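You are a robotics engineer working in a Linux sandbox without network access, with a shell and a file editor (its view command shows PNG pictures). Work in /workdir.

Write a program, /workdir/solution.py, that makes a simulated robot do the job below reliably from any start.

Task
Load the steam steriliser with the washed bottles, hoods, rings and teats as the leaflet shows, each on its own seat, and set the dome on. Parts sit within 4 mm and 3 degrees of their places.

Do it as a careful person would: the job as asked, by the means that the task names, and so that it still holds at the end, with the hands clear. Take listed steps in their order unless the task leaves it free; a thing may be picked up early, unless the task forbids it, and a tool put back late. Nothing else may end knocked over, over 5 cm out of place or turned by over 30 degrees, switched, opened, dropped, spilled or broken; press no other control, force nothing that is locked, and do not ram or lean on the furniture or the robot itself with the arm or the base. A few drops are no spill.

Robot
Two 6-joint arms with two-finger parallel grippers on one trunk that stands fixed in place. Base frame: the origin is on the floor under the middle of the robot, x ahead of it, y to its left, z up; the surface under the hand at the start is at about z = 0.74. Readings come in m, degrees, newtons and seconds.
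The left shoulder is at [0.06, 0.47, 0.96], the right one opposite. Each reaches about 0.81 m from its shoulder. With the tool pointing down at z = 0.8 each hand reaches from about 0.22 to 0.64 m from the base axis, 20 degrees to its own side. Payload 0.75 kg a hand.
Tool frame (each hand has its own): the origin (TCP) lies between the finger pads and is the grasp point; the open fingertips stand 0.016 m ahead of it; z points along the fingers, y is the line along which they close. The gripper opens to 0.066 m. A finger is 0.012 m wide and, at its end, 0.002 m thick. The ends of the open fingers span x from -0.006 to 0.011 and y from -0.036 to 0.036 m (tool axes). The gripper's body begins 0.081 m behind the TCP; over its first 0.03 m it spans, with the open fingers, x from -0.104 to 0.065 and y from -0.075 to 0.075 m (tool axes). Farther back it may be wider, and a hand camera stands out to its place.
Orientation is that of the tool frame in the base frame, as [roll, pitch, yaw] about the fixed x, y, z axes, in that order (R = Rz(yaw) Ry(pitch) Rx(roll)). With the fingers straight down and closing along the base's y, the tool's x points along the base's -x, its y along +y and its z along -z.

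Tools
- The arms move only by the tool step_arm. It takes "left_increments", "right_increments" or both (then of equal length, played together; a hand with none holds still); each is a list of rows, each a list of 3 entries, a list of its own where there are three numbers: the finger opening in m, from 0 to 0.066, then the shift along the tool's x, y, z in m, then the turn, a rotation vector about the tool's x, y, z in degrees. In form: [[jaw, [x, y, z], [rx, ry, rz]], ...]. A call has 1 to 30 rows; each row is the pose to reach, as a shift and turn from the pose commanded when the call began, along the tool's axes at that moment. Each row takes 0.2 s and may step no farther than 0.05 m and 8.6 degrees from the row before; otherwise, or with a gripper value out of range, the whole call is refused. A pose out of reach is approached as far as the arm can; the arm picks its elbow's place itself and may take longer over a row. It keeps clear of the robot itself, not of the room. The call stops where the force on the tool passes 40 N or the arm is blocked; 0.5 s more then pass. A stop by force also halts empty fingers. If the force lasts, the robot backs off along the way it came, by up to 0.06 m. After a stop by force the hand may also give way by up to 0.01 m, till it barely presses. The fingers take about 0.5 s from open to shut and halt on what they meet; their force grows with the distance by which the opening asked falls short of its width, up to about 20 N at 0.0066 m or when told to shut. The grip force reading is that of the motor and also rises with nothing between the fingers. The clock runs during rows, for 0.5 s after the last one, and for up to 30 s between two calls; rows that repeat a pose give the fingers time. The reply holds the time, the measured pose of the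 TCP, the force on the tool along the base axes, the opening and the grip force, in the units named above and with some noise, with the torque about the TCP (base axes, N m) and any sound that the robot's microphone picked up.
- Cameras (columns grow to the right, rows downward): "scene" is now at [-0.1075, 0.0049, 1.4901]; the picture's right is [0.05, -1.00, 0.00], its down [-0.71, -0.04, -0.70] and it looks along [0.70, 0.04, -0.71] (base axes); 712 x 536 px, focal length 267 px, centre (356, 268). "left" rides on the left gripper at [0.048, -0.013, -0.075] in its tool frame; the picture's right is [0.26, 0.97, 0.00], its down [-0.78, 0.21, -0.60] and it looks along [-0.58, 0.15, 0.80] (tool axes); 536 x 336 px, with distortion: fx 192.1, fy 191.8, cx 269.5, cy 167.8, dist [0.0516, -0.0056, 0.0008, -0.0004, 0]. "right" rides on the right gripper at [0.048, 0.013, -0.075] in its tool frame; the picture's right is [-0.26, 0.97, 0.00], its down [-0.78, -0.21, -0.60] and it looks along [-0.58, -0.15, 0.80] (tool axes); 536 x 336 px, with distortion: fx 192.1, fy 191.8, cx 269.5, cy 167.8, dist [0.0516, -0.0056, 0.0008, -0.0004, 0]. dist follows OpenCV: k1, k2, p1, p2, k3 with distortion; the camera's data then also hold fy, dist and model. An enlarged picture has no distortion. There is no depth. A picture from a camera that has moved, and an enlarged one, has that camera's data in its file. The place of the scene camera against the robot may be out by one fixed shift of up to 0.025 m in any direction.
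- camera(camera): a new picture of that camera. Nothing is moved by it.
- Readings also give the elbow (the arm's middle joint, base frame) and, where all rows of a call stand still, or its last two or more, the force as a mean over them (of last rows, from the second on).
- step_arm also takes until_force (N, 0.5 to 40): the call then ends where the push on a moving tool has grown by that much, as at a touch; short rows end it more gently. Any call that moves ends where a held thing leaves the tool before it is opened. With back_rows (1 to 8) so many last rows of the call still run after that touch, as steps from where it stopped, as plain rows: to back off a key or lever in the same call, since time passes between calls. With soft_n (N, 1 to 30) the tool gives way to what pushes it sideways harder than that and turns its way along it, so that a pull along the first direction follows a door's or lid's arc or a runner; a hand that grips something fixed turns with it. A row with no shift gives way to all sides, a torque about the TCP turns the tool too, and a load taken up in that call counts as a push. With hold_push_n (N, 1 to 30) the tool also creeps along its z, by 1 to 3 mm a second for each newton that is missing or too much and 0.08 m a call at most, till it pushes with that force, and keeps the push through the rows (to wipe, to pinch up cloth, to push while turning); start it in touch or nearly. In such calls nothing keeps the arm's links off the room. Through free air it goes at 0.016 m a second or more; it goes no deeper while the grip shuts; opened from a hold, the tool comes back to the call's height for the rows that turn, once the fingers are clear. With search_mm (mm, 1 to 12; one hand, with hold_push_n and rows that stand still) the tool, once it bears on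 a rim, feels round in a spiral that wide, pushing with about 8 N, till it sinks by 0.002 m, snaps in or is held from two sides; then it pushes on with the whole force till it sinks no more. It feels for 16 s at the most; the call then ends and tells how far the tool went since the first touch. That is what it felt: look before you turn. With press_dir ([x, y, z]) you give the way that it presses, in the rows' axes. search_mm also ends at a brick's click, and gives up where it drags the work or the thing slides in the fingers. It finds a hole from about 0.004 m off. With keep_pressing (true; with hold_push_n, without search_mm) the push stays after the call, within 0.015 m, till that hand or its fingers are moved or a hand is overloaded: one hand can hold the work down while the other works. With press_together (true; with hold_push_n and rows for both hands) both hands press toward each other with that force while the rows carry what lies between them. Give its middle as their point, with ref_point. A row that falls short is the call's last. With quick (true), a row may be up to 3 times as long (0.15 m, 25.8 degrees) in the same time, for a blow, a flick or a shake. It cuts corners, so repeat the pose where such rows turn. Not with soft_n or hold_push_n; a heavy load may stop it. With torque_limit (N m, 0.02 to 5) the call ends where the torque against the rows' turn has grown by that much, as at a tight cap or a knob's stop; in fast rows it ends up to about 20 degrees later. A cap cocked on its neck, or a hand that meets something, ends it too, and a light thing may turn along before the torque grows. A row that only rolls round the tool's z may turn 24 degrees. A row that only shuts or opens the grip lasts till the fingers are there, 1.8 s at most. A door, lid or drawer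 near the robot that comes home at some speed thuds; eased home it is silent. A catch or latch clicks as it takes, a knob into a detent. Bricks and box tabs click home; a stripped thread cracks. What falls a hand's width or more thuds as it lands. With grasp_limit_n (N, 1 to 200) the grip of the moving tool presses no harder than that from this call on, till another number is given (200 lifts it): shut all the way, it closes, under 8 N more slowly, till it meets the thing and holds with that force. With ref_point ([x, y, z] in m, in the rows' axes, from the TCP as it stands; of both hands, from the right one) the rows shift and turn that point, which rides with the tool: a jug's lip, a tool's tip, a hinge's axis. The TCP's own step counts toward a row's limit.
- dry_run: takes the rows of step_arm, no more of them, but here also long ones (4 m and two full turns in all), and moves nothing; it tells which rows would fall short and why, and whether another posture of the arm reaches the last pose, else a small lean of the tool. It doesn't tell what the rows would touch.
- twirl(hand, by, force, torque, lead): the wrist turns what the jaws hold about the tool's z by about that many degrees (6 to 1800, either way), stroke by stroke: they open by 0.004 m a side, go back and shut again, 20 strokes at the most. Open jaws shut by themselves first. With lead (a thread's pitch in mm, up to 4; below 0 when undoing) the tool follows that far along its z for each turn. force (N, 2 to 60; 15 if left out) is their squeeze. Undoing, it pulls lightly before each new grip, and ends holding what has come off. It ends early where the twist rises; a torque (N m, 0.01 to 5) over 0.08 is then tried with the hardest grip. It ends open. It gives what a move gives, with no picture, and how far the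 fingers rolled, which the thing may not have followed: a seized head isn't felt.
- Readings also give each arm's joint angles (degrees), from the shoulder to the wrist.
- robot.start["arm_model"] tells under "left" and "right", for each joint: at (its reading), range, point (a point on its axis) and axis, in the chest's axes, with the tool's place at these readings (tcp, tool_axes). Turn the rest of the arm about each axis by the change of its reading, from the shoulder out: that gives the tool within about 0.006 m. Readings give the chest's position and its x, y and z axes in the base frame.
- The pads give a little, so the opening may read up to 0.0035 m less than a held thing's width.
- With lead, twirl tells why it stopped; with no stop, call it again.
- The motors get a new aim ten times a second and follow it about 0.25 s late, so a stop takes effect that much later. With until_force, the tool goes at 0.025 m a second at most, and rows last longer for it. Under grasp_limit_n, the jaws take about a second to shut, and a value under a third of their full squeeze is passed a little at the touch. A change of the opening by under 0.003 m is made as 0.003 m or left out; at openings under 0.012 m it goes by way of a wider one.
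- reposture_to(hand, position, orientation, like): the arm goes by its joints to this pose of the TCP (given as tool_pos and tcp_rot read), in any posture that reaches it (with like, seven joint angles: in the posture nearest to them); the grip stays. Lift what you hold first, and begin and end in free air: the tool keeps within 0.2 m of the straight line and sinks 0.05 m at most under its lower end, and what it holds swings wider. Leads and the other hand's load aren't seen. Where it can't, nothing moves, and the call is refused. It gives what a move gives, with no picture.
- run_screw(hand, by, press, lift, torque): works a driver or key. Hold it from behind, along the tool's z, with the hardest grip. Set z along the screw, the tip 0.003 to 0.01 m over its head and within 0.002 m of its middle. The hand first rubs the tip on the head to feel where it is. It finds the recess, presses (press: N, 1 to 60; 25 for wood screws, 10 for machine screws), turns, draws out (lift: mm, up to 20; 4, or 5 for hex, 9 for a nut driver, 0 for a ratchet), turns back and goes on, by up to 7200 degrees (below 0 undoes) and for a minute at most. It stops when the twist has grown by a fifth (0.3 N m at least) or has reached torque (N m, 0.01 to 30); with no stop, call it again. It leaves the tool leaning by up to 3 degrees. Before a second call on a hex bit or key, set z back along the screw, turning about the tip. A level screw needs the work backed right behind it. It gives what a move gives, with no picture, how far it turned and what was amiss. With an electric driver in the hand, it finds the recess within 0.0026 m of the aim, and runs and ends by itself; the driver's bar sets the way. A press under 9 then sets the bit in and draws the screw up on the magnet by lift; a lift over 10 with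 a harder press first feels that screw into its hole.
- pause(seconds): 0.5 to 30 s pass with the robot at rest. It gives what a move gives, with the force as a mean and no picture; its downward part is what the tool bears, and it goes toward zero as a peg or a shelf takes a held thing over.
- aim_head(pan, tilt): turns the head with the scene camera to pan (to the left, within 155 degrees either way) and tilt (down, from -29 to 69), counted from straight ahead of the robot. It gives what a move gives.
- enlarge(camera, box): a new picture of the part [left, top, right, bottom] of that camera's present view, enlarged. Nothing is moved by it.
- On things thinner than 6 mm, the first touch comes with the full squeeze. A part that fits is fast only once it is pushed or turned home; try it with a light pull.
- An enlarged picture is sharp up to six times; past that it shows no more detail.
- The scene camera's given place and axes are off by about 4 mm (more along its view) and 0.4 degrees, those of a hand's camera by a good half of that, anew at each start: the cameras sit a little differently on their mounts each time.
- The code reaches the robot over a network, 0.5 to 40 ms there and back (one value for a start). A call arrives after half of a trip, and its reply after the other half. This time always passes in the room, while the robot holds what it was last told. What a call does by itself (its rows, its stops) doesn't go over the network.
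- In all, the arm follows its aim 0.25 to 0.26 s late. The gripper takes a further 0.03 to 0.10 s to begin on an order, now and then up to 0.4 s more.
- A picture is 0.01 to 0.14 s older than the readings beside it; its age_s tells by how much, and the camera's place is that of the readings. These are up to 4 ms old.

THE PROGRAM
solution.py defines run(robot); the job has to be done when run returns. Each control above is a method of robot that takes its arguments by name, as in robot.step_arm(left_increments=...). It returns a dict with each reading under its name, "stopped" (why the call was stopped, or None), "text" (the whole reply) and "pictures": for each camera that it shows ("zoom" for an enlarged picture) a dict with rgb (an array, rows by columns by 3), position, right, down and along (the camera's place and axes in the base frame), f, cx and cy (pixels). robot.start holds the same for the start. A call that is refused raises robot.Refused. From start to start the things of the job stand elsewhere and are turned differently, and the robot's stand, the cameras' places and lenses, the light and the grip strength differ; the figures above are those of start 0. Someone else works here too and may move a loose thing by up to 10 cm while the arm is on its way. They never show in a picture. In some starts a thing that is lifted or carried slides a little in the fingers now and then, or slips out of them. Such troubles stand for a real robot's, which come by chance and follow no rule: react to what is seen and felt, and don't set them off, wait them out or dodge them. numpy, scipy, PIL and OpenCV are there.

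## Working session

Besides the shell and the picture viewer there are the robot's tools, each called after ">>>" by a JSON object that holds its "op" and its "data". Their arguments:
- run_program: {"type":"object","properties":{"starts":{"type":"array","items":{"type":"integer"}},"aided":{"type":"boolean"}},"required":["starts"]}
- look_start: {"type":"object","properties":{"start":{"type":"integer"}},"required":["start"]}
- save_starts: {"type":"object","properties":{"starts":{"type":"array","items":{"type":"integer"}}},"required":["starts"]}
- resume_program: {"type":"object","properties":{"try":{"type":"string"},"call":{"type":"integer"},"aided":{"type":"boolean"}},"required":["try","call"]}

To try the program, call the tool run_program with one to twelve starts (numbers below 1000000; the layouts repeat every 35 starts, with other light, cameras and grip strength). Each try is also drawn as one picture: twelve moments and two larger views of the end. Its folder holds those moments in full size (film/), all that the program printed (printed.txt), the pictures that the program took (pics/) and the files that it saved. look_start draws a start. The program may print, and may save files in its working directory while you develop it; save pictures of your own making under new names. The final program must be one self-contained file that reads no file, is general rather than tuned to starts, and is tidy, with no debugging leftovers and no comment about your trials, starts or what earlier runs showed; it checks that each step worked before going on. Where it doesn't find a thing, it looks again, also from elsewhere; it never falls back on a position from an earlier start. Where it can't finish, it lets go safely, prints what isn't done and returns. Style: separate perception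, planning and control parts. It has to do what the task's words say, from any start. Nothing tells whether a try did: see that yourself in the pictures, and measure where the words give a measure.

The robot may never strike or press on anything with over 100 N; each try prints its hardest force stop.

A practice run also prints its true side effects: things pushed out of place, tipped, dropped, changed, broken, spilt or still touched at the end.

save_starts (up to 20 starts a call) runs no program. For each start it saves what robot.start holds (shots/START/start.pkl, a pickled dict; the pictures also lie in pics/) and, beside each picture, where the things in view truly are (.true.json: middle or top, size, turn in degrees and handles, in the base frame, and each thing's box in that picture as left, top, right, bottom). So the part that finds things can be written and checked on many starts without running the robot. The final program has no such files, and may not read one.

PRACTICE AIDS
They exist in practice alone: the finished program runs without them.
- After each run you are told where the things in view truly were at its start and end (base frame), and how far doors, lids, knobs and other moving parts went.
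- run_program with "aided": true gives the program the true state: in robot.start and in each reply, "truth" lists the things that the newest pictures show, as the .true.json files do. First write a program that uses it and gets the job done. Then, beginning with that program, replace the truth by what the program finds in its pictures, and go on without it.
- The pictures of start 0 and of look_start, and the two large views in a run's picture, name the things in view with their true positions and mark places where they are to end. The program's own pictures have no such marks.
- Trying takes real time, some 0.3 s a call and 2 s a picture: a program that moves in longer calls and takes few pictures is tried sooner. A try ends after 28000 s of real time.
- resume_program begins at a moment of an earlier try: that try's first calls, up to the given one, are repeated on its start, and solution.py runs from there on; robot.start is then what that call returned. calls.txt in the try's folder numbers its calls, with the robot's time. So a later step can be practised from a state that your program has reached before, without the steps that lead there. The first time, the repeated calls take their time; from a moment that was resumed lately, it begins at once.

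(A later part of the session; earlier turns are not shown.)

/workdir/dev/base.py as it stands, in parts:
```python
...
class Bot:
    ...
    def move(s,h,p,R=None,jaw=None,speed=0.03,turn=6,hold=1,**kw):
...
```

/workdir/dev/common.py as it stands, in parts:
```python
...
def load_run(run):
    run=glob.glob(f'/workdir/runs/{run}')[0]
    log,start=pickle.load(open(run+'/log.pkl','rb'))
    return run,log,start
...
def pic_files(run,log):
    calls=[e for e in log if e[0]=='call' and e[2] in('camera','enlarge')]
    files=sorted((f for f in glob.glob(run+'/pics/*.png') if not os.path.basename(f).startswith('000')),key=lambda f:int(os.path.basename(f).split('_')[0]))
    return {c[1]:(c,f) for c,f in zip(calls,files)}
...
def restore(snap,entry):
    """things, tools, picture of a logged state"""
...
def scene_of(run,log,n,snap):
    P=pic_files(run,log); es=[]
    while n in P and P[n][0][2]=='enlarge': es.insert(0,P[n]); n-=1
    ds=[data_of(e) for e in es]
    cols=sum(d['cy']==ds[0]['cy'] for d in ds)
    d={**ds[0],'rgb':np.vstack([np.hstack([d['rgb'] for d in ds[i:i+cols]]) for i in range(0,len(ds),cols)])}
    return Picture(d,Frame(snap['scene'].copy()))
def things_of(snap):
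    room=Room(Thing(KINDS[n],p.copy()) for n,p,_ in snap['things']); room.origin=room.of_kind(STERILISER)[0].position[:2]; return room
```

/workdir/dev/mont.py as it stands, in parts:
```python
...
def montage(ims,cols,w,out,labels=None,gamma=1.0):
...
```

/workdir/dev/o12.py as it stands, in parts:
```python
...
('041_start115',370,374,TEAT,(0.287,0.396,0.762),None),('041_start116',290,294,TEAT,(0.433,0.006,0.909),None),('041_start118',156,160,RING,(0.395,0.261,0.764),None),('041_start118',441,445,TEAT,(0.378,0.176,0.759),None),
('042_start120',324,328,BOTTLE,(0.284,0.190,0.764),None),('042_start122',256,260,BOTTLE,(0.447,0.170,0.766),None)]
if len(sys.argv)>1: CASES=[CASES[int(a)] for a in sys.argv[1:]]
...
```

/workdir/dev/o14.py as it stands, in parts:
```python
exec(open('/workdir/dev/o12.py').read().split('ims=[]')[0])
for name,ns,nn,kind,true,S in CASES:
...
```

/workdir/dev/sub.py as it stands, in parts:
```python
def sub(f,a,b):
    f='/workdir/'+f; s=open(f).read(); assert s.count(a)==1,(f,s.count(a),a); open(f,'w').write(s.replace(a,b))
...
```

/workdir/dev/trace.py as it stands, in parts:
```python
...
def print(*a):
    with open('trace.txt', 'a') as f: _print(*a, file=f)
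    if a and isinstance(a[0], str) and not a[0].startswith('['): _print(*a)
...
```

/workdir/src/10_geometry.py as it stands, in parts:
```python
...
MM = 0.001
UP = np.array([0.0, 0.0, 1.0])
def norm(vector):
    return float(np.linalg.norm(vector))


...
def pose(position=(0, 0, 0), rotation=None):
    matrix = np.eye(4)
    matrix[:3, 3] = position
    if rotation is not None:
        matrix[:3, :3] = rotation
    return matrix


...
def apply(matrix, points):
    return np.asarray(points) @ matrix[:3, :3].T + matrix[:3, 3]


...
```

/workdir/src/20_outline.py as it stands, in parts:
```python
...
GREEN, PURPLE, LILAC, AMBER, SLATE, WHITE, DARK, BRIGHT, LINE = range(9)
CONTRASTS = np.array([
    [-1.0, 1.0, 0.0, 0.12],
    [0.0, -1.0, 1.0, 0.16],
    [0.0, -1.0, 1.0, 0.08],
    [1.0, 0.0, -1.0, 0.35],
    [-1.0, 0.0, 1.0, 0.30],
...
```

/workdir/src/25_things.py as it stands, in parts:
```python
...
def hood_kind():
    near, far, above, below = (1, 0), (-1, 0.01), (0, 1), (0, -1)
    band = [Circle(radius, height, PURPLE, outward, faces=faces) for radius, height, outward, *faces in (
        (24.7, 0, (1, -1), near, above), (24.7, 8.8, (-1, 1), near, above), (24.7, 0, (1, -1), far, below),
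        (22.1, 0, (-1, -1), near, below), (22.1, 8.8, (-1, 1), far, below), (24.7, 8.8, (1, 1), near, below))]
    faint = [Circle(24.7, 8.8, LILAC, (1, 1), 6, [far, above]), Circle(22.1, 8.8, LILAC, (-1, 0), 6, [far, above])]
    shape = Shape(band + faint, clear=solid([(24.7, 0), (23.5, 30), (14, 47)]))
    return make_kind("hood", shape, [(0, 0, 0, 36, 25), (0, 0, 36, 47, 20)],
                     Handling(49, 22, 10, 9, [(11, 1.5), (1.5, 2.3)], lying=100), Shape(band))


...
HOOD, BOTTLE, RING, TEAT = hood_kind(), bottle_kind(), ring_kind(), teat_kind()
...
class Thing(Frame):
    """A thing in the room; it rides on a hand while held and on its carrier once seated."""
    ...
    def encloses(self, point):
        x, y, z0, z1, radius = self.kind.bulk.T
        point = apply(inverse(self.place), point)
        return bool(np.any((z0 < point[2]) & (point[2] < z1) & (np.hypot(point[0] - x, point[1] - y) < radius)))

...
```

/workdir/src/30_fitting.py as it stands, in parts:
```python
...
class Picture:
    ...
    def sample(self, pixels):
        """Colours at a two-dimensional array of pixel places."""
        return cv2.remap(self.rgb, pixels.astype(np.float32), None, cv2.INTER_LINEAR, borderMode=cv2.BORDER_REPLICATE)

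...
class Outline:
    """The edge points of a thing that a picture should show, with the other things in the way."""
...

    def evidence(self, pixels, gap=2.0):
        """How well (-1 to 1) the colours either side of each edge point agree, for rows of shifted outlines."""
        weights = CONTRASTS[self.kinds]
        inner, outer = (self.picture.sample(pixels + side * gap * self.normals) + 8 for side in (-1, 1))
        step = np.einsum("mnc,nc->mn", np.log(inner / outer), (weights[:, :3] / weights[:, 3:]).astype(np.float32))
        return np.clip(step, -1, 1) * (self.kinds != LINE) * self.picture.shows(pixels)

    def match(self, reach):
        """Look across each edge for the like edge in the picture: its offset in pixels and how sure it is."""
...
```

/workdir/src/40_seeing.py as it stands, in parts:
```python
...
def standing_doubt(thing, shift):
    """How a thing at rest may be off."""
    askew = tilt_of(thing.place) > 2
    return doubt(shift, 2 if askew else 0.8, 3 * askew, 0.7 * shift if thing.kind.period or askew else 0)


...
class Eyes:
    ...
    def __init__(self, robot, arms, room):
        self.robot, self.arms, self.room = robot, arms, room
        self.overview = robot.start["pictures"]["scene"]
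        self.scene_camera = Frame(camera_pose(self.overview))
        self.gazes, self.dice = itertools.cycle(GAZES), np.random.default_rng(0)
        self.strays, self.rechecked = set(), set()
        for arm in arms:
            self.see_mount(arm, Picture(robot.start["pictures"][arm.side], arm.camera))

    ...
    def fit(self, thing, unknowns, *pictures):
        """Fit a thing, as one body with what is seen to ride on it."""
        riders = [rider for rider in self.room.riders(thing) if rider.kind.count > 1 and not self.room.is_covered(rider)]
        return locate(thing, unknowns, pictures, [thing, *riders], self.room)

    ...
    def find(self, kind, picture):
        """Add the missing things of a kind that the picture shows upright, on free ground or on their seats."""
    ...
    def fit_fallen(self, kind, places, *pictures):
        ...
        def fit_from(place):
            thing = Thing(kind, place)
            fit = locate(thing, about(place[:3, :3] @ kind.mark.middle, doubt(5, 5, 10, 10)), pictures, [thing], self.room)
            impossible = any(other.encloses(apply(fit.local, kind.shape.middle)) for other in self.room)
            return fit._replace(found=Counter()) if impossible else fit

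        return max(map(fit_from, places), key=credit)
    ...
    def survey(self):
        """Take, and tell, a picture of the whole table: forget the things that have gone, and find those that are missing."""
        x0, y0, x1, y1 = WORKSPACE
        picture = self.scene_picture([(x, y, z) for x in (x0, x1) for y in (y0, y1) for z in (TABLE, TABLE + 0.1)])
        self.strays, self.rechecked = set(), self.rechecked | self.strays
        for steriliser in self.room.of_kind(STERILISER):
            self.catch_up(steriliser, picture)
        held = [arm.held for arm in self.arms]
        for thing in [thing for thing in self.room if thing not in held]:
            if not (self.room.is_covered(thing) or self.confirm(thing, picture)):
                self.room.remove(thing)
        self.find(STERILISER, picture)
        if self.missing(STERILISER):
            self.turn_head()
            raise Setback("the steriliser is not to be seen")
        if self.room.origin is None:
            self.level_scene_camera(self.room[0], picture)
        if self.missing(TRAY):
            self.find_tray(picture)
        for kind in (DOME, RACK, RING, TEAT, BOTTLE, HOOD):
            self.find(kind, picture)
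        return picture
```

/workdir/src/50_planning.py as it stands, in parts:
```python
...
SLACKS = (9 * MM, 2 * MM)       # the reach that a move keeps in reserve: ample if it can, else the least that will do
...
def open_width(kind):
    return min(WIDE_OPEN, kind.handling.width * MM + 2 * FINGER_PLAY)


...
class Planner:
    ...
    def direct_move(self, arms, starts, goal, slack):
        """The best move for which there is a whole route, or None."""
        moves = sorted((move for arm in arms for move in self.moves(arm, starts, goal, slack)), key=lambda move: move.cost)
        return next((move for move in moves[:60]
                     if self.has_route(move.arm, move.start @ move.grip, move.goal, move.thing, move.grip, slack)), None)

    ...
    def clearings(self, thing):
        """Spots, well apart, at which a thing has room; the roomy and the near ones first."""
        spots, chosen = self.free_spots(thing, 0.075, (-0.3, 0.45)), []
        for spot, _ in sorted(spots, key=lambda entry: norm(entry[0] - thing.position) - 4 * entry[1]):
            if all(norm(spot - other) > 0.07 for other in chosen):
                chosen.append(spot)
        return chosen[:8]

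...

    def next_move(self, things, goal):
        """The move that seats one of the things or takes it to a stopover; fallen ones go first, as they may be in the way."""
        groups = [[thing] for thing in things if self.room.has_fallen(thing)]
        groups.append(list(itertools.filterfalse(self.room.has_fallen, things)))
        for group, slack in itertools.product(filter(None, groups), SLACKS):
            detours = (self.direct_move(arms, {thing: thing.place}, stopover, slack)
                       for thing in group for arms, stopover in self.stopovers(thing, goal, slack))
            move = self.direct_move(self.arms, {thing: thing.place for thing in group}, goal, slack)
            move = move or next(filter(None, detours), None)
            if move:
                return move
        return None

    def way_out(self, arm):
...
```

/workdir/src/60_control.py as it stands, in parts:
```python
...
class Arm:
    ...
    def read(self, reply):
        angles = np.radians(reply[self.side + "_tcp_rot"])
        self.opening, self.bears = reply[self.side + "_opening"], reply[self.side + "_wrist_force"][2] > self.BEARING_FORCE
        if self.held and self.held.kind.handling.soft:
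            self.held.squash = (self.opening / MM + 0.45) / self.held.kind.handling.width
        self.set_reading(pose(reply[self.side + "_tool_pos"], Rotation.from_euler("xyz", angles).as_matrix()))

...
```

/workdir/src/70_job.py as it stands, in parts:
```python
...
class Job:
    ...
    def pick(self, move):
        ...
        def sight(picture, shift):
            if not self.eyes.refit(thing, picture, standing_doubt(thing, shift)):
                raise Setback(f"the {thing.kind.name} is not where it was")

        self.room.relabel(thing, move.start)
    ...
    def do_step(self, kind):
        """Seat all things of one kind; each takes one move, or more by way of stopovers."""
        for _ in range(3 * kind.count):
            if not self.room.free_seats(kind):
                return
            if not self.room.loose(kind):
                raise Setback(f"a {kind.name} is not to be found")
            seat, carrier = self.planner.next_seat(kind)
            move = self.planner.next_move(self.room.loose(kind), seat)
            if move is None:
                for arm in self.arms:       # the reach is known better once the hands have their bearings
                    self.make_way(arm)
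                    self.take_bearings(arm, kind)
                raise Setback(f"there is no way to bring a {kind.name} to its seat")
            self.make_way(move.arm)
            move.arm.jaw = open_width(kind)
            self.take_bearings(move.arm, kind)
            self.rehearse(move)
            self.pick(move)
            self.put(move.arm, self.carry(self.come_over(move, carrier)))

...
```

```bash
cd /workdir && for d in runs/045*; do echo "== $d"; grep -E "LET FALL|SUSPECT|BORNE|SETBACK|PLAN |MOVE|SLID|NOTE|ASKEW" $d/trace.txt | cut -c1-150 | head -42; done
```

```text
== runs/045_start125
[26 56s] LET FALL hood u 1.19 [0.5526 0.0629 0.9445]
[33 65s] SETBACK the hood is not seen in the hand
[44 75s] SUSPECT hood ('(0.593 -0.056 0.852)', 'tilt 138') t 13
[50 102s] BORNE hood False
[53 117s] SUSPECT hood ('(0.545 0.055 0.810)', 'tilt 15') t 6
[57 129s] BORNE hood ('(0.547 0.057 0.806)', 'tilt 15')
[57 129s] PLAN tilts 15 -> 0 t 0
[79 158s]   inhand hood True SLID sup 0.64 chi 1.8 (0.9 0.3 0.2 -0.4 -0.8 0.7) sup 0.80 chi 0.6 (1.1 0.4 -0.7 -0.9 -1.2 1.3) n 44 sq 1.000
[102 195s] LET FALL hood u 0.32 [0.5028 0.2925 0.9517]
[109 209s] SETBACK the hood is not seen in the hand
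[120 219s] SURVEY 20 ste 0.90/0.91 0.0|tra 0.87/0.64 0.2|dom 0.97/0.97 0.0|rac 0.83/0.83 0.0|rin 0.95/0.95 0.0|rin 0.94/0.95 0.0|rin 0.94/0.94 0.0|rin
[126 233s] SETBACK a loose thing is not seen where it was, and may be in the way
[163 281s] REST hood ASKEW level 0.77 askew 0.84 n 44 (0.5 0.3 0.1 0.0) askew (1.1 1.4 3.1 0.0) sd 0.7
[164 283s] SETBACK the hood is not seen to sit where it was put
[178 302s] SETBACK the hood is not where it was
[191 318s] SETBACK the hood is not where it was
[204 335s] SETBACK the hood is not where it was
[217 351s] SETBACK the hood is not where it was
[230 367s] SETBACK the hood is not where it was
== runs/045_start128
[30 58s] LET FALL hood u 1.05 [0.3808 0.0232 0.9197]
[37 68s] SETBACK the hood is not seen in the hand
[52 77s] SUSPECT hood ('(0.198 0.151 0.791)', 'tilt 114') t 9
[56 94s] BORNE hood ('(0.198 0.150 0.791)', 'tilt 114')
[75 130s]   inhand hood True SLID sup 0.42 chi 0.5 (-0.2 0.1 0.1 -0.0 0.1 0.0) sup 0.62 chi 0.6 (-0.1 -0.1 0.0 -0.2 4.7 0.0) n 40 sq 1.000
[77 132s] SETBACK the hood is not seen in the hand
[115 186s]   inhand hood True SLID sup 0.55 chi 1.0 (-0.7 -0.1 0.0 0.0 -0.2 -0.0) sup 0.78 chi 0.6 (-0.2 -0.0 -0.2 -0.9 3.8 0.2) n 40 sq 1.000
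[121 194s] SETBACK the hood is not seen in the hand
[139 213s] SUSPECT hood ('(0.205 0.545 0.776)', 'tilt 114') t 9
[143 229s] BORNE hood False
[145 235s] SUSPECT hood ('(0.420 0.432 0.771)', 'tilt 108') t 6
[149 247s] BORNE hood ('(0.419 0.430 0.771)', 'tilt 107')
[149 247s] PLAN tilts 107 -> 100 t 18
[175 298s] REST hood ASKEW level 0.00 askew 0.25 n 40 (0.9 0.1 0.0 0.4) askew (11.5 4.4 3.5 0.8) sd 5.6
[176 300s] SETBACK the hood is not seen to sit where it was put
[189 304s] SURVEY 19 ste 0.85/0.85 0.1|tra 0.90/0.62 0.0|dom 0.94/0.94 0.0|rac 0.79/0.79 0.0|rin 0.95/0.94 0.0|rin 0.91/0.92 0.1|rin 0.94/0.94 0.0|rin
[189 304s] SUSPECT hood ('(0.408 0.455 0.786)', 'tilt 124') t 9
[193 322s] BORNE hood ('(0.412 0.458 0.780)', 'tilt 124')
[193 322s] PLAN tilts 124 -> 100 t 19
[220 376s] REST hood ASKEW level 0.11 askew 0.42 n 66 (3.4 0.2 0.1 0.2) askew (7.1 4.6 8.3 1.2) sd 5.0
[221 378s] SETBACK the hood is not seen to sit where it was put
== runs/045_start129
[23 51s] LET FALL hood u 0.41 [0.4382 0.417  0.8599]
[30 63s] SETBACK the hood is not seen in the hand
[39 72s] SUSPECT hood ('(0.445 0.391 0.774)', 'tilt 102') t 16
[43 90s] BORNE hood ('(0.446 0.392 0.772)', 'tilt 102')
[100 172s]   inhand hood True SLID sup 0.67 chi 0.7 (0.5 0.2 -0.0 -0.1 0.5 0.0) sup 0.83 chi 0.7 (1.5 0.1 -0.1 -0.6 5.9 0.3) n 42 sq 1.000
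[140 224s] PLAN None t 2
[143 236s] SETBACK there is no way to bring a hood to its seat
[150 244s] PLAN None t 2
[150 244s] SETBACK there is no way to bring a hood to its seat
[156 244s] PLAN None t 2
[156 244s] SETBACK there is no way to bring a hood to its seat
[162 244s] PLAN None t 2
[162 244s] SETBACK there is no way to bring a hood to its seat
[168 244s] PLAN None t 2
[168 244s] SETBACK there is no way to bring a hood to its seat
== runs/045_start130
[27 60s] LET FALL hood u 0.97 [0.4206 0.0461 0.9516]
[34 69s] SETBACK the hood is not seen in the hand
[44 78s] SUSPECT hood ('(0.452 0.101 0.836)', 'tilt 97') t 14
[48 96s] BORNE hood ('(0.451 0.101 0.847)', 'tilt 180')
[48 96s] PLAN tilts 180 -> 100 t 33
[69 158s] SETBACK the hood is not seen in the hand
[83 181s] SUSPECT hood ('(0.435 0.096 0.835)', 'tilt 104') t 9
[87 200s] BORNE hood ('(0.441 0.097 0.828)', 'tilt 104')
[87 200s] PLAN tilts 104 -> 0 t 1
[96 216s] SETBACK the hood is not where it was
[106 224s] PLAN tilts 105 -> 0 t 1
[115 240s] SETBACK the hood is not where it was
[125 249s] PLAN tilts 105 -> 0 t 1
[137 268s] SETBACK the hood is not where it was
```

```bash
cd /workdir && sed -n 1,200p dev/trace.py | cut -c1-220 | head -120; echo; awk '/^\[16[0-9] |^\[17[0-9] /' runs/045_start125/trace.txt | cut -c1-230
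```

```text
# ---- development tracing (not part of the final program)
import traceback
STATE = {'robot': None, 'count': 0, 'limit': 99, 'pics': True}
_print = print
def print(*a):
    with open('trace.txt', 'a') as f: _print(*a, file=f)
    if a and isinstance(a[0], str) and not a[0].startswith('['): _print(*a)
def tag(): return '[%d %.0fs]' % (STATE['robot'].n, STATE['robot'].clock)
def fm(v, k=1): return '(' + ' '.join('%.*f' % (k, x) for x in v) + ')'
def tw(d): return fm(np.r_[d[:3] * 1000, d[3:]])
_locate = locate
LAST = {}
def locate(frame, unknowns, *a):
    LAST['prev'] = LAST.get('fit'); LAST['fit'] = _locate(frame, unknowns, *a); LAST['U'] = unknowns; LAST.setdefault('all', []).append(LAST['fit'])
    return LAST['fit']
def snapshot(eyes):
    return dict(things=[(t.kind.name, t.place.copy(), [a.side for a in eyes.arms if a.tool is t.parent]) for t in eyes.room],
                arms={a.side: (a.tool.place.copy(), a.camera.local.copy(), a.reading.copy(), a.opening) for a in eyes.arms}, scene=eyes.scene_camera.place.copy())
def patch(cls, name):
    def deco(f):
        old = getattr(cls, name); setattr(cls, name, lambda *a, **k: f(old, *a, **k))
    return deco
@patch(Eyes, 'orient')
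def _(old, self, arm, picture, landmarks):
    LAST['all'] = []; before = arm.tool.place; ok = old(self, arm, picture, landmarks); f = max(LAST['all'], key=lambda f: support(f) - 0.005 * norm(f.change) ** 2)
    if len(LAST['all']) > 1: print(tag(), 'LOCK', fm([support(f) for f in LAST['all']], 2))
    print(tag(), '  orient', arm.side[0], ok, 'sup %.2f n %d chi %.1f' % (support(f), sum(f.found.values()), norm(f.change)), tw(difference(f.local, before)), 'sd', tw(np.sqrt(np.diag(LAST['U'] @ f.covariance @ LAST['U']
    LOG.append(('state', STATE['robot'].n, 'orient', snapshot(self)))
    LAST['pic'] = picture
    return ok
@patch(Eyes, 'refit')
def _(old, self, thing, picture, unknowns, *a, **k):
    before = thing.place; ok = old(self, thing, picture, unknowns, *a, **k); f = LAST['fit']
    after = f.local if thing.parent is None else thing.parent.place @ f.local
    print(tag(), '  refit', thing.kind.name, 'held' if any(a.held is thing for a in self.arms) else '', 'scene' if picture.camera is self.scene_camera else '', ok, 'sup %.2f n %d chi %.1f' % (support(f), sum(f.found.valu
    LOG.append(('state', STATE['robot'].n, 'refit', snapshot(self)))
    if STATE['pics']: cv2.imwrite('v%03d.jpg' % STATE['robot'].n, draw(picture, self.room, self.room, 1.5 if picture.size[0] < 600 else 1))
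    return ok
@patch(Arm, 'bring')
def _(old, self, frame, goal, *a, **k):
    n = STATE['robot'].n; r = old(self, frame, goal, *a, **k)
    print(tag(), '  bring', STATE['robot'].n - n, 'calls, z %.1f' % (goal[2, 3] * 1000 - 740), 'left', tw(difference(goal, frame.place)), 'F', STATE['robot'].last[self.side + '_wrist_force'], 'jaw %.1f' % (self.opening *
    return r
@patch(Arm, 'set_jaw')
def _(old, self, opening, **k):
    r = old(self, opening, **k); l = STATE['robot'].last
    print(tag(), '  jaw', opening, k, '->', self.opening, l[self.side + '_finger_force'])
    return r
@patch(Job, 'travel')
def _(old, self, arm, goal, *a, **k):
    u = arm.uncertainty(goal); r = old(self, arm, goal, *a, **k)
    print(tag(), '  travel', arm.side[0], r, 'sigma %.1f' % (u * 1000), 'left', tw(difference(goal, arm.tool.place)))
    return r
class Enough(BaseException): pass
@patch(Job, 'pick')
def _(old, self, move):
    if STATE['count'] >= STATE['limit']:
        for arm in self.arms: self.park(arm)
        raise Enough()
    STATE['count'] += 1; STATE['job'] = self; STATE['move'] = move
    print(tag(), 'PICK', move.thing.kind.name, move.arm.side, 'tilt %.0f yaws %.0f %.0f' % (180 - tilt_of(move.grip), bearing(move.start[:3, 0]), bearing(move.goal[:3, 0])), fm(move.start[:3, 3], 3), '->', fm(move.goal[:
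    return old(self, move)
@patch(Job, 'lower')
def _(old, self, arm, goal):
    t = arm.held
    print(tag(), 'PUT', t.kind.name, '' if norm(difference(goal, STATE['move'].goal)[3:]) < 4 else 'REPLANNED', 'grip error', tw(difference(t.local, inverse(STATE['move'].grip))))
    STATE['goal'] = goal; r = old(self, arm, goal)
    if not r: print(tag(), 'LOWER FAILED')
    return r
@patch(Eyes, 'see_in_hand')
def _(old, self, arm, picture):
    t = arm.held; grip = arm.grip; fits = []
    self.fit = lambda *a: fits.append(Eyes.fit(self, *a)) or fits[-1]
    r = old(self, arm, picture); del self.fit
    print(tag(), '  inhand', t.kind.name, r, 'SLID' if arm.grip is not grip and t.kind is not DOME else '', *('sup %.2f chi %.1f %s' % (support(f), norm(f.change), tw(difference(f.local, grip))) for f in fits[:2]), 'n', 
    LOG.append(('state', STATE['robot'].n, 'refit', snapshot(self)))
    if t.kind is not DOME: cv2.imwrite('v%03d.jpg' % STATE['robot'].n, draw(picture, self.room, self.room))
    return r
@patch(Eyes, 'see_at_rest')
def _(old, self, thing, *pictures):
    r = old(self, thing, *pictures); a, b = LAST['prev'], LAST['fit']
    if STATE.get('survey'):
        LAST['gone'].append('%s%s %.2f/%.2f %.1f%s' % (thing.kind.name[:3], '*' if self.room.is_seated(thing) else '', support(a), support(b), miss(r.local, thing.local)[0], ' ASKEW %s' % fm(miss(r.local, thing.local)) i
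        return r
    print(tag(), 'REST', thing.kind.name, 'ASKEW' if r is b else '', 'level %.2f askew %.2f n %d' % (support(a), support(b), b.expected[thing]), fm(miss(a.local, STATE['goal'])), 'askew', fm(miss(b.local, STATE['goal']))
    cv2.imwrite('v%03d.jpg' % STATE['robot'].n, draw(pictures[0], self.room, self.room))
    home = thing.local; thing.local = r.local; LOG.append(('state', STATE['robot'].n, 'rest', snapshot(self))); thing.local = home
    return r
@patch(Eyes, 'confirm')
def _(old, self, thing, picture):
    inside = STATE.get('survey'); STATE['survey'] = True; before = thing.place
    if not inside: LAST['gone'] = []
    r = old(self, thing, picture); STATE['survey'] = inside
    if not r: LAST['gone'].append('GONE')
    if not inside: print(tag(), '  carrier', *LAST['gone'], tw(difference(thing.place, before)))
    return r
@patch(Eyes, 'scene_picture')
def _(old, self, points):
    LAST['scene'] = old(self, points); return LAST['scene']
@patch(Eyes, 'survey')
def _(old, self):
    LAST['gone'] = []; STATE['survey'] = True
    try: old(self); p = LAST['scene']
    finally: STATE['survey'] = False
    print(tag(), 'SURVEY', len(self.room), '|'.join(LAST['gone']))
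    LOG.append(('state', STATE['robot'].n, 'survey', snapshot(self)))
    cv2.imwrite('s%03d.jpg' % STATE['robot'].n, draw(p, self.room, self.room, 1))
    return p
_init = Setback.__init__
def _setback(self, *a):
    _init(self, *a); print(tag(), 'SETBACK', *a)
Setback.__init__ = _setback
_run = run
def run(robot):
    robot = STATE['robot'] = Recorder(robot); t = time.time()
    try: _run(robot)
    except Enough: pass
    except BaseException: print(traceback.format_exc())
    finally:
        pickle.dump((LOG, robot.start), open('log.pkl', 'wb'))

[160 279s]   bring 2 calls, z 61.7 left (-0.1 -0.1 0.4 0.1 -0.2 -0.3) F [4.3, -7.0, -3.6] jaw 48.8
[161 279s]   orient l True sup 0.71 n 264 chi 0.5 (0.1 -0.1 0.0 0.0 0.0 -0.0) sd (0.1 0.1 0.1 0.0 0.1 0.0)
[161 279s]   inhand hood True  sup 0.77 chi 0.9 (-0.2 0.0 -0.4 -0.1 0.6 0.1) sup 0.68 chi 0.8 (1.8 -0.5 0.6 0.1 6.0 -0.1) n 44 sq 1.000
[162 281s]   jaw 0.061 {} -> 0.0607 0.0
[163 281s]   orient l True sup 0.70 n 271 chi 0.5 (0.0 0.0 0.1 0.0 -0.0 -0.0) sd (0.1 0.1 0.1 0.0 0.1 0.0)
[163 281s] REST hood ASKEW level 0.77 askew 0.84 n 44 (0.5 0.3 0.1 0.0) askew (1.1 1.4 3.1 0.0) sd 0.7
[164 283s]   travel l True sigma 0.5 left (0.7 -1.0 -63.3 -0.7 0.1 -0.3)
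[164 283s] SETBACK the hood is not seen to sit where it was put
[166 292s]   travel l True sigma 2.1 left (-0.5 1.0 3.6 0.7 0.5 0.6)
[174 292s] SURVEY 20 ste 0.90/0.90 0.0|tra 0.87/0.60 0.1|dom 0.97/0.97 0.0|rac 0.83/0.83 0.0|rin 0.95/0.95 0.0|rin 0.95/0.95 0.0|rin 0.93/0.94 0.0|rin 0.95/0.95 0.1|tea 0.66/0.68 0.0|tea 0.76/0.76 0.0|tea 0.73/0.76 0.0|tea 0.68/0.
[174 292s] PICK hood left tilt 30 yaws -55 -91 (0.498 0.289 0.744) -> (0.481 0.132 0.800)
[175 301s]   travel l True sigma 1.1 left (-0.5 3.9 -50.6 -0.0 -0.2 -0.1)
[176 301s]   orient l True sup 0.71 n 474 chi 0.5 (-0.1 0.2 0.3 0.1 0.0 0.0) sd (0.2 0.2 0.1 0.1 0.1 0.0)
[177 302s]   travel l True sigma 0.8 left (0.5 4.6 -26.4 0.2 0.2 0.4)
[178 302s]   orient l True sup 0.68 n 438 chi 0.5 (-0.1 -0.2 -0.1 -0.0 0.0 -0.0) sd (0.2 0.1 0.1 0.1 0.1 0.0)
[178 302s]   refit hood   False sup 0.02 n 1 chi 1.0 (3.0 -0.1 0.1 0.0 0.0 0.0) sd (1.4 1.1 0.8)
[178 302s] SETBACK the hood is not where it was
[179 308s]   travel l True sigma 2.1 left (1.2 -2.5 2.1 0.1 -0.0 0.1)
```

```bash
cd /workdir && ls runs/045_start125 | tr '\n' ' '; echo; ls runs/045_start128 | tr '\n' ' '; echo; ls runs/045_start130 | tr '\n' ' '; cat dev/mont.py
```

```text
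b050.jpg b057.jpg calls.txt film film.png log.pkl pics printed.txt s010.jpg s044.jpg s120.jpg s135.jpg s174.jpg s187.jpg s200.jpg s213.jpg s226.jpg solution.py trace.txt v010.jpg v016.jpg v021.jpg v024.jpg v061.jpg v069.jpg v074.jpg v079.jpg v082.jpg v085.jpg v087.jpg v092.jpg v097.jpg v101.jpg v124.jpg v139.jpg v144.jpg v150.jpg v155.jpg v158.jpg v161.jpg v163.jpg v178.jpg v191.jpg v204.jpg v217.jpg v230.jpg 
b056.jpg b143.jpg b149.jpg b193.jpg calls.txt film film.png log.pkl pics printed.txt s014.jpg s052.jpg s095.jpg s139.jpg s189.jpg solution.py trace.txt v014.jpg v020.jpg v025.jpg v028.jpg v060.jpg v067.jpg v070.jpg v075.jpg v077.jpg v099.jpg v105.jpg v110.jpg v115.jpg v121.jpg v153.jpg v158.jpg v161.jpg v166.jpg v171.jpg v173.jpg v175.jpg v197.jpg v202.jpg v207.jpg v212.jpg v216.jpg v218.jpg v220.jpg 
b048.jpg b087.jpg calls.txt film film.png log.pkl pics printed.txt s010.jpg s044.jpg s083.jpg s106.jpg s125.jpg solution.py trace.txt v010.jpg v016.jpg v022.jpg v025.jpg v052.jpg v059.jpg v064.jpg v069.jpg v091.jpg v096.jpg v110.jpg v115.jpg v129.jpg v137.jpg import sys,cv2,numpy as np,glob,os
def montage(ims,cols,w,out,labels=None,gamma=1.0):
    h=int(round(w*ims[0].shape[0]/ims[0].shape[1])); t=[]
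    for i,im in enumerate(ims):
        s=min(w/im.shape[1],h/im.shape[0])
        r=cv2.resize(im,None,fx=s,fy=s,interpolation=cv2.INTER_AREA if s<1 else cv2.INTER_CUBIC)[:h,:w]
        if gamma!=1: r=(255*(r/255.)**gamma).astype('uint8')
        c=np.zeros((h,w,3),'uint8'); c[:r.shape[0],:r.shape[1]]=r
        if labels: cv2.putText(c,str(labels[i]),(3,14),0,0.45,(0,255,255),1)
        t.append(c)
    while len(t)%cols: t.append(np.zeros_like(t[0]))
    cv2.imwrite(out,np.vstack([np.hstack(t[i:i+cols]) for i in range(0,len(t),cols)]))
if __name__=='__main__':
    d,cols,w=sys.argv[1],int(sys.argv[2]),int(sys.argv[3])
    fs=[]
    for a in sys.argv[4:]:
        fs+=sorted(glob.glob(f'{d}/{int(a):03d}_*.png')) if a.isdigit() else sorted(glob.glob(f'{d}/{a}'))
    montage([cv2.imread(f) for f in fs],cols,w,'/workdir/pics/m.png',[os.path.basename(f)[:-4] for f in fs],0.75)
```

```bash
cd /workdir && python3 - <<'E'
import sys,cv2; sys.path.insert(0,'dev')
from mont import montage
R='runs/045_start'
L=['125/v178','125/v124','128/b056','128/v075','128/v077','128/v115','128/v121','128/v175','130/b048','130/v064','130/v069','130/v096']
montage([cv2.imread(R+l+'.jpg') for l in L],3,660,'pics/m.png',L)
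im=cv2.imread(R+'125/s174.jpg'); print(im.shape)
E
```

```text
(1072, 2848, 3)
```

View /workdir/pics/m.png

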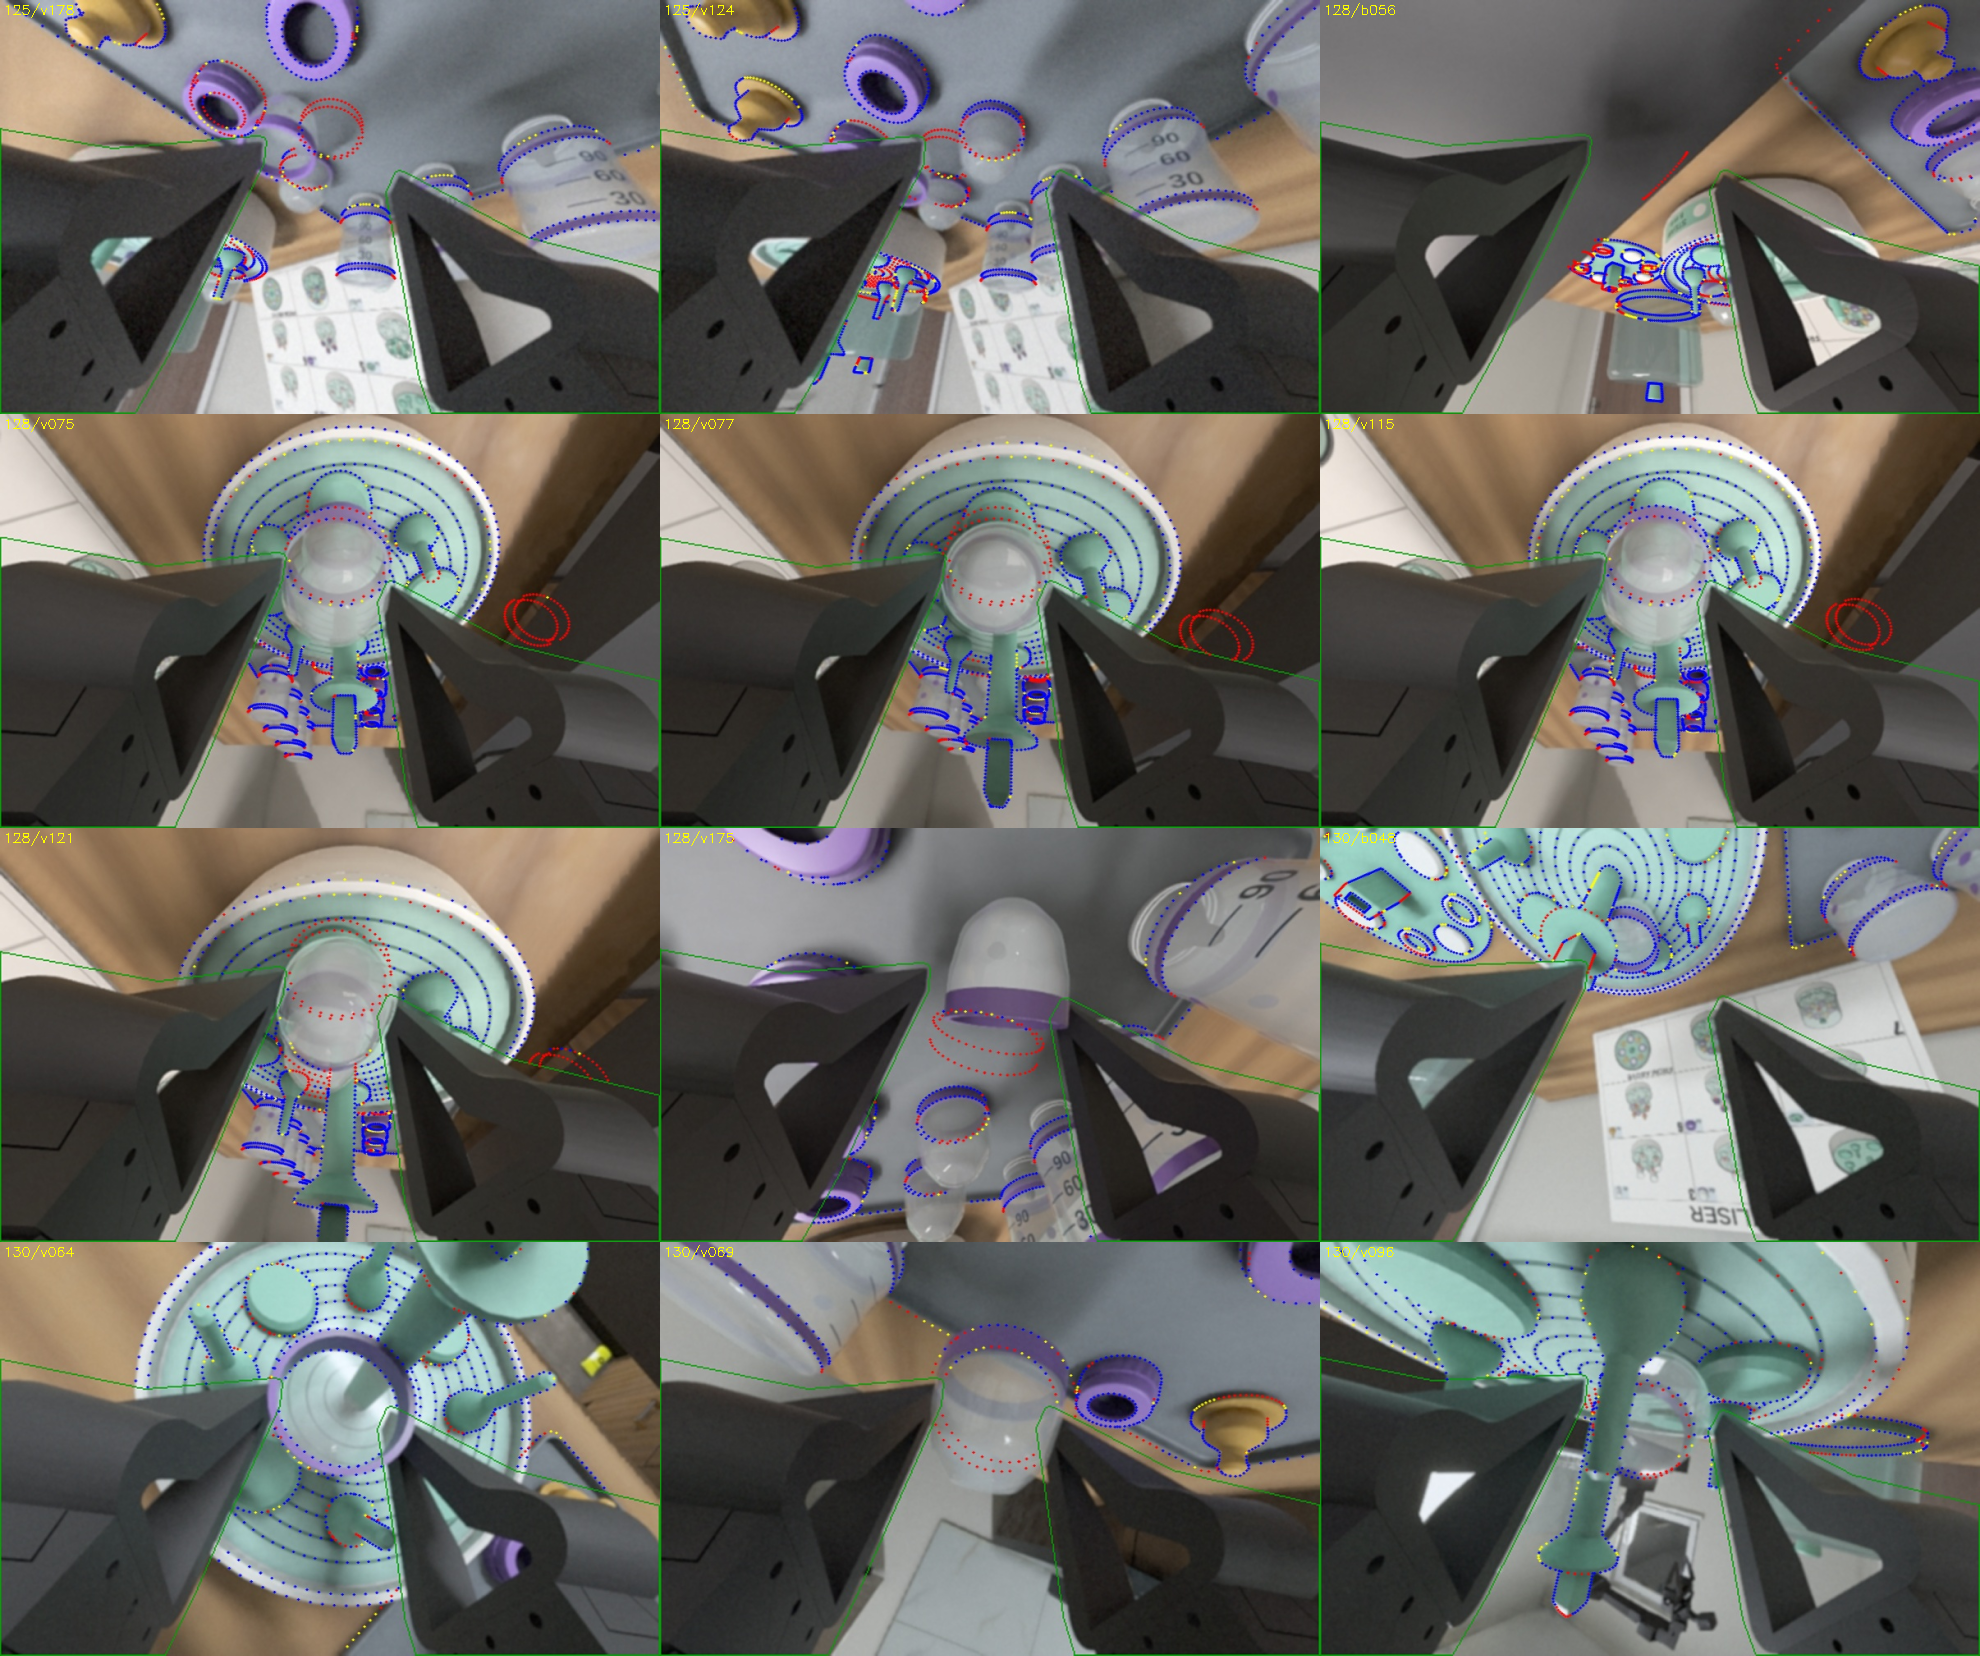

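```bash
cd /workdir && cat > dev/o15.py <<'E'
# inner level (log b/g) at the hit edge points of purple things, per run, kind and camera
exec(open('/workdir/dev/common.py').read())
def levels(pic,t,things):
    o=Outline(pic,t,things)
    if len(o)<15: return []
    off,sure=o.match(2); m=(sure>.4)&(o.kinds==PURPLE)
    c=pic.sample((o.pixels+(off[:,None]-2)*o.normals)[None])[0]+8
    return list(np.log(c[:,2]/c[:,1])[m])
for name in sorted(os.path.basename(d) for p in sys.argv[1:] for d in glob.glob(f'runs/{p}*')):
    run,log,start=load_run(name); P=pic_files(run,log); L={}
    st=[e for e in log if e[0]=='state']
    for e in [e for e in st if e[2]=='survey'][:3:2]:
        try: pic=scene_of(run,log,e[1],e[3])
        except Exception: continue
        room=things_of(e[3])
        for t in room:
            if t.kind in (HOOD,BOTTLE,RING): L.setdefault('S'+t.kind.name[0],[]).extend(levels(pic,t,room))
    for e in [e for e in st if e[2]=='refit' and e[1] in P and P[e[1]][0][2]=='camera'][::5]:
        things,tools,pic=restore(e[3],P[e[1]])
        for t in things:
            if t.kind in (HOOD,BOTTLE,RING) and norm(t.position-pic.camera.position)<.2: L.setdefault('H'+t.kind.name[0],[]).extend(levels(pic,t,things))
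    print(name,' '.join('%s %5.2f %5.2f'%(k,*np.percentile(v,[10,50])) for k,v in sorted(L.items()) if v),flush=True)
E
(python3 dev/o15.py 035 038 > /tmp/a.txt 2>&1 & python3 dev/o15.py 036 037 > /tmp/b.txt 2>&1; wait); cat /tmp/a.txt /tmp/b.txt | cut -c1-130
```

```text
035_start105 Hb  0.11  0.34 Hh  0.19  0.35 Hr  0.21  0.44 Sb  0.13  0.41 Sh  0.24  0.47 Sr  0.45  0.54
035_start110 Hb  0.17  0.38 Hh  0.20  0.39 Hr  0.31  0.54 Sb  0.16  0.44 Sh  0.33  0.53 Sr  0.51  0.59
035_start113 Hb  0.18  0.36 Hh  0.22  0.39 Hr  0.34  0.58 Sb  0.20  0.49 Sh  0.41  0.60 Sr  0.56  0.65
035_start119 Hb  0.15  0.35 Hh  0.19  0.37 Hr  0.25  0.50 Sb  0.28  0.51 Sh  0.32  0.50 Sr  0.50  0.60
035_start124 Hb  0.12  0.31 Hh  0.19  0.34 Hr  0.27  0.54 Sb  0.16  0.46 Sh  0.38  0.56 Sr  0.53  0.62
035_start161 Hb  0.16  0.48 Hh  0.27  0.42 Hr  0.27  0.48 Sb  0.16  0.47 Sh  0.27  0.50 Sr  0.48  0.57
038_start127 Hb  0.12  0.33 Hh  0.18  0.34 Hr  0.31  0.52 Sb  0.24  0.50 Sh  0.27  0.47 Sr  0.48  0.57
038_start142 Hb  0.11  0.35 Hh  0.22  0.39 Hr  0.27  0.51 Sb  0.19  0.43 Sh  0.25  0.45 Sr  0.46  0.57
038_start90 Hb  0.14  0.35 Hh  0.24  0.49 Hr  0.27  0.48 Sb  0.27  0.53 Sh  0.33  0.52 Sr  0.52  0.62
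038_start93 Hb  0.13  0.35 Hh  0.25  0.46 Hr  0.33  0.56 Sb  0.23  0.50 Sh  0.41  0.54 Sr  0.48  0.58
036_start107 Hb  0.12  0.33 Hh  0.18  0.33 Hr  0.22  0.45 Sb  0.12  0.42 Sh  0.28  0.50 Sr  0.46  0.57
036_start111 Hb  0.12  0.35 Hh  0.23  0.45 Hr  0.28  0.50 Sb  0.22  0.45 Sh  0.28  0.47 Sr  0.47  0.56
036_start196 Hb  0.13  0.40 Hh  0.19  0.36 Hr  0.20  0.44 Sb  0.13  0.41 Sh  0.27  0.49 Sr  0.49  0.56
036_start55 Hb  0.07  0.31 Hh  0.10  0.29 Hr  0.18  0.42 Sb  0.07  0.34 Sh  0.24  0.43 Sr  0.44  0.52
036_start57 Hb  0.12  0.37 Hh  0.26  0.45 Hr  0.39  0.53 Sb  0.21  0.51 Sh  0.42  0.57 Sr  0.56  0.63
036_start58 Hb  0.12  0.35 Hh  0.18  0.38 Hr  0.22  0.48 Sb  0.16  0.45 Sh  0.36  0.54 Sr  0.53  0.62
036_start59 Hb  0.01  0.23 Hh  0.07  0.26 Hr  0.13  0.41 Sb  0.07  0.33 Sh  0.24  0.44 Sr  0.44  0.52
036_start60 Hb  0.16  0.37 Hh  0.21  0.42 Hr  0.29  0.53 Sb  0.31  0.55 Sh  0.38  0.60 Sr  0.62  0.68
037_start57 Hb  0.15  0.35 Hh  0.30  0.48 Hr  0.30  0.51 Sb  0.30  0.58 Sh  0.49  0.62 Sr  0.56  0.63
037_start92 Hb  0.12  0.34 Hh  0.20  0.40 Hr  0.24  0.48 Sb  0.19  0.49 Sh  0.37  0.56 Sr  0.53  0.63
```

```bash
cd /workdir && cat > /tmp/e6.py <<'E'
exec(open('/workdir/dev/sub.py').read())
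sub('src/25_things.py','lying=100','lying=106')
sub('src/30_fitting.py','''    def evidence(self, pixels, gap=2.0):
''','''    def is_tinted(self):
        """Whether the colour inside the edges mostly stands out from plain grey, too."""
        if not len(self):
            return False
        inner, weights = self.picture.sample([self.pixels - 2 * self.normals])[0], CONTRASTS[self.kinds]
        return np.median(np.sum(np.log(inner + 8) * weights[:, :3], 1) / weights[:, 3]) > 1.1

    def evidence(self, pixels, gap=2.0):
''')
sub('src/30_fitting.py','pixels.astype(np.float32), None','np.float32(pixels), None')
sub('src/40_seeing.py','''            impossible = any(other.encloses(apply(fit.local, kind.shape.middle)) for other in self.room)
            return fit._replace(found=Counter()) if impossible else fit
''','''            marks = Thing(kind, fit.local, shape=kind.mark)
            possible = (any(Outline(picture, marks, self.room).is_tinted() for picture in pictures)
                        and not any(other.encloses(apply(fit.local, kind.shape.middle)) for other in self.room))
            return fit if possible else fit._replace(found=Counter())
''')
sub('src/40_seeing.py','''        self.strays, self.rechecked = set(), set()
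''','''        # Loose things that a hand's camera missed in passing, now or earlier, and those that it missed from close by.
        self.strays, self.rechecked, self.refuted = set(), set(), set()
''')
sub('src/40_seeing.py','''            self.find(kind, picture)
        return picture''','''            self.find(kind, picture)
        self.room[:] = [thing for thing in self.room if thing not in self.refuted]
        return picture''')
sub('src/70_job.py','''standing_doubt(thing, shift)):
''','''standing_doubt(thing, shift)):
                self.eyes.refuted.add(thing)
''')
sub('src/70_job.py','''            move.arm.jaw = open_width(kind)
''','''            move.arm.jaw = open_width(move.thing.kind)
''')
sub('src/50_planning.py','''    def next_move(self, things, goal):
''','''    def room_makers(self, thing):
        """Moves that take a small loose neighbour, which leaves the fingers little room, away from a thing."""
        def gap(other, spot):
            gripped = apply(thing.place, thing.kind.handling.height * MM * UP)
            return norm((spot - gripped)[:2]) - other.kind.radius - thing.kind.radius

        neighbours = [other for other in filter(self.room.is_loose, self.room)
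                      if other is not thing and other.kind.count > 1 and gap(other, other.position) < 20 * MM]
        for other in sorted(neighbours, key=lambda other: gap(other, other.position)):
            yield from (self.direct_move(self.arms, {other: other.place}, pose(spot), min(SLACKS))
                        for spot in self.clearings(other) if gap(other, spot) > 40 * MM)

    def next_move(self, things, goal):
''')
sub('src/50_planning.py','''            if move:
                return move
        return None
''','''            if move:
                return move
        return next((move for thing in things for move in self.room_makers(thing) if move), None)
''')
E
python3 /tmp/e6.py; cat >> dev/o12.py <<'E'
E
python3 - <<'E'
s=open('/workdir/dev/o12.py').read()
s=s.replace("(0.447,0.170,0.766),None)]","(0.447,0.170,0.766),None),\n('045_start128',52,56,HOOD,(0.382,0.07,0.827),(.372,.1)),('045_start125',44,57,HOOD,(0.547,0.057,0.806),None),('045_start129',39,43,HOOD,(0.452,0.373,0.767),(.376,.15)),('045_start128',189,193,HOOD,(0.409,0.48,0.767),(.372,.1))]")
open('/workdir/dev/o12.py','w').write(s)
E
(timeout 570 python3 dev/o12.py 10 11 0 1 4 5 6 > /tmp/a.txt 2>&1 & timeout 570 python3 dev/o12.py 12 13 2 3 7 8 9 > /tmp/b.txt 2>&1; wait); cat /tmp/a.txt /tmp/b.txt
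```

```text
045_start128 hood far [-14. -20.   9.] tilt 14 38/44 | near [-35.  15.   6.] tilt 25 31/35 | borne [ -9. -19.   1.] tilt 14 27/31
045_start125 hood far [-11.  -4.   5.] tilt 10 19/28 | near [-1. -2. -3.] tilt 7 32/42 | borne [-1. -1. -2.] tilt 10 32/42
042_start120 hood far [ 1. -0.  2.] tilt 137 50/68 | near [ 3.  1. -0.] tilt 137 55/59 | borne [ 3.  1. -1.] tilt 137 57/62
042_start121 hood far [-73. -11.  69.] tilt 105 60/84 | near [-2.  3.  8.] tilt 106 40/48 | borne None
041_start115 teat far [-0. -1.  2.] tilt 110 72/80 | near [-1.  0.  2.] tilt 111 91/103 | borne [0. 0. 0.] tilt 110 91/103
041_start116 teat far [-14.  -0.  15.] tilt 102 54/68 | near [ 2. -2. -2.] tilt 18 68/76 | borne [-0. -0.  0.] tilt 15 68/76
041_start118 ring far [-4. -2.  5.] tilt 158 42/60 | near [ 1.  1. -0.] tilt 169 27/32 | borne [ 0. -0. -1.] tilt 159 29/34
045_start129 hood far [-36.  18.  13.] tilt 113 52/68 | near [-1.  1.  1.] tilt 102 84/93 | borne [-0.  0.  0.] tilt 102 85/93
045_start128 hood far [ 1.  4. -1.] tilt 124 95/98 | near [ 5.  4. -6.] tilt 125 81/98 | borne [-0.  4. -0.] tilt 124 82/98
042_start122 hood far [ 24. -10.   9.] tilt 95 83/85 | near [ -1. -20.   1.] tilt 180 76/79 | borne [ -1. -19.   2.] tilt 180 77/79
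042_start123 hood far [-0.  1. -1.] tilt 125 51/75 | near [-10.  -7.   7.] tilt 42 13/14 | borne None
041_start118 teat far [-3. -1.  4.] tilt 111 66/90 | near [-2.  1.  1.] tilt 117 66/88 | borne [-0.  0.  0.] tilt 111 68/90
042_start120 bottle far [-2. -0.  2.] tilt 86 90/104 | near [ 1. -1. -1.] tilt 85 74/87 | borne [-0.  0.  0.] tilt 86 72/87
042_start122 bottle far [-4. -1.  4.] tilt 89 53/60 | near [-2.  1.  2.] tilt 90 74/98 | borne [-0. -0. -0.] tilt 89 74/94
```

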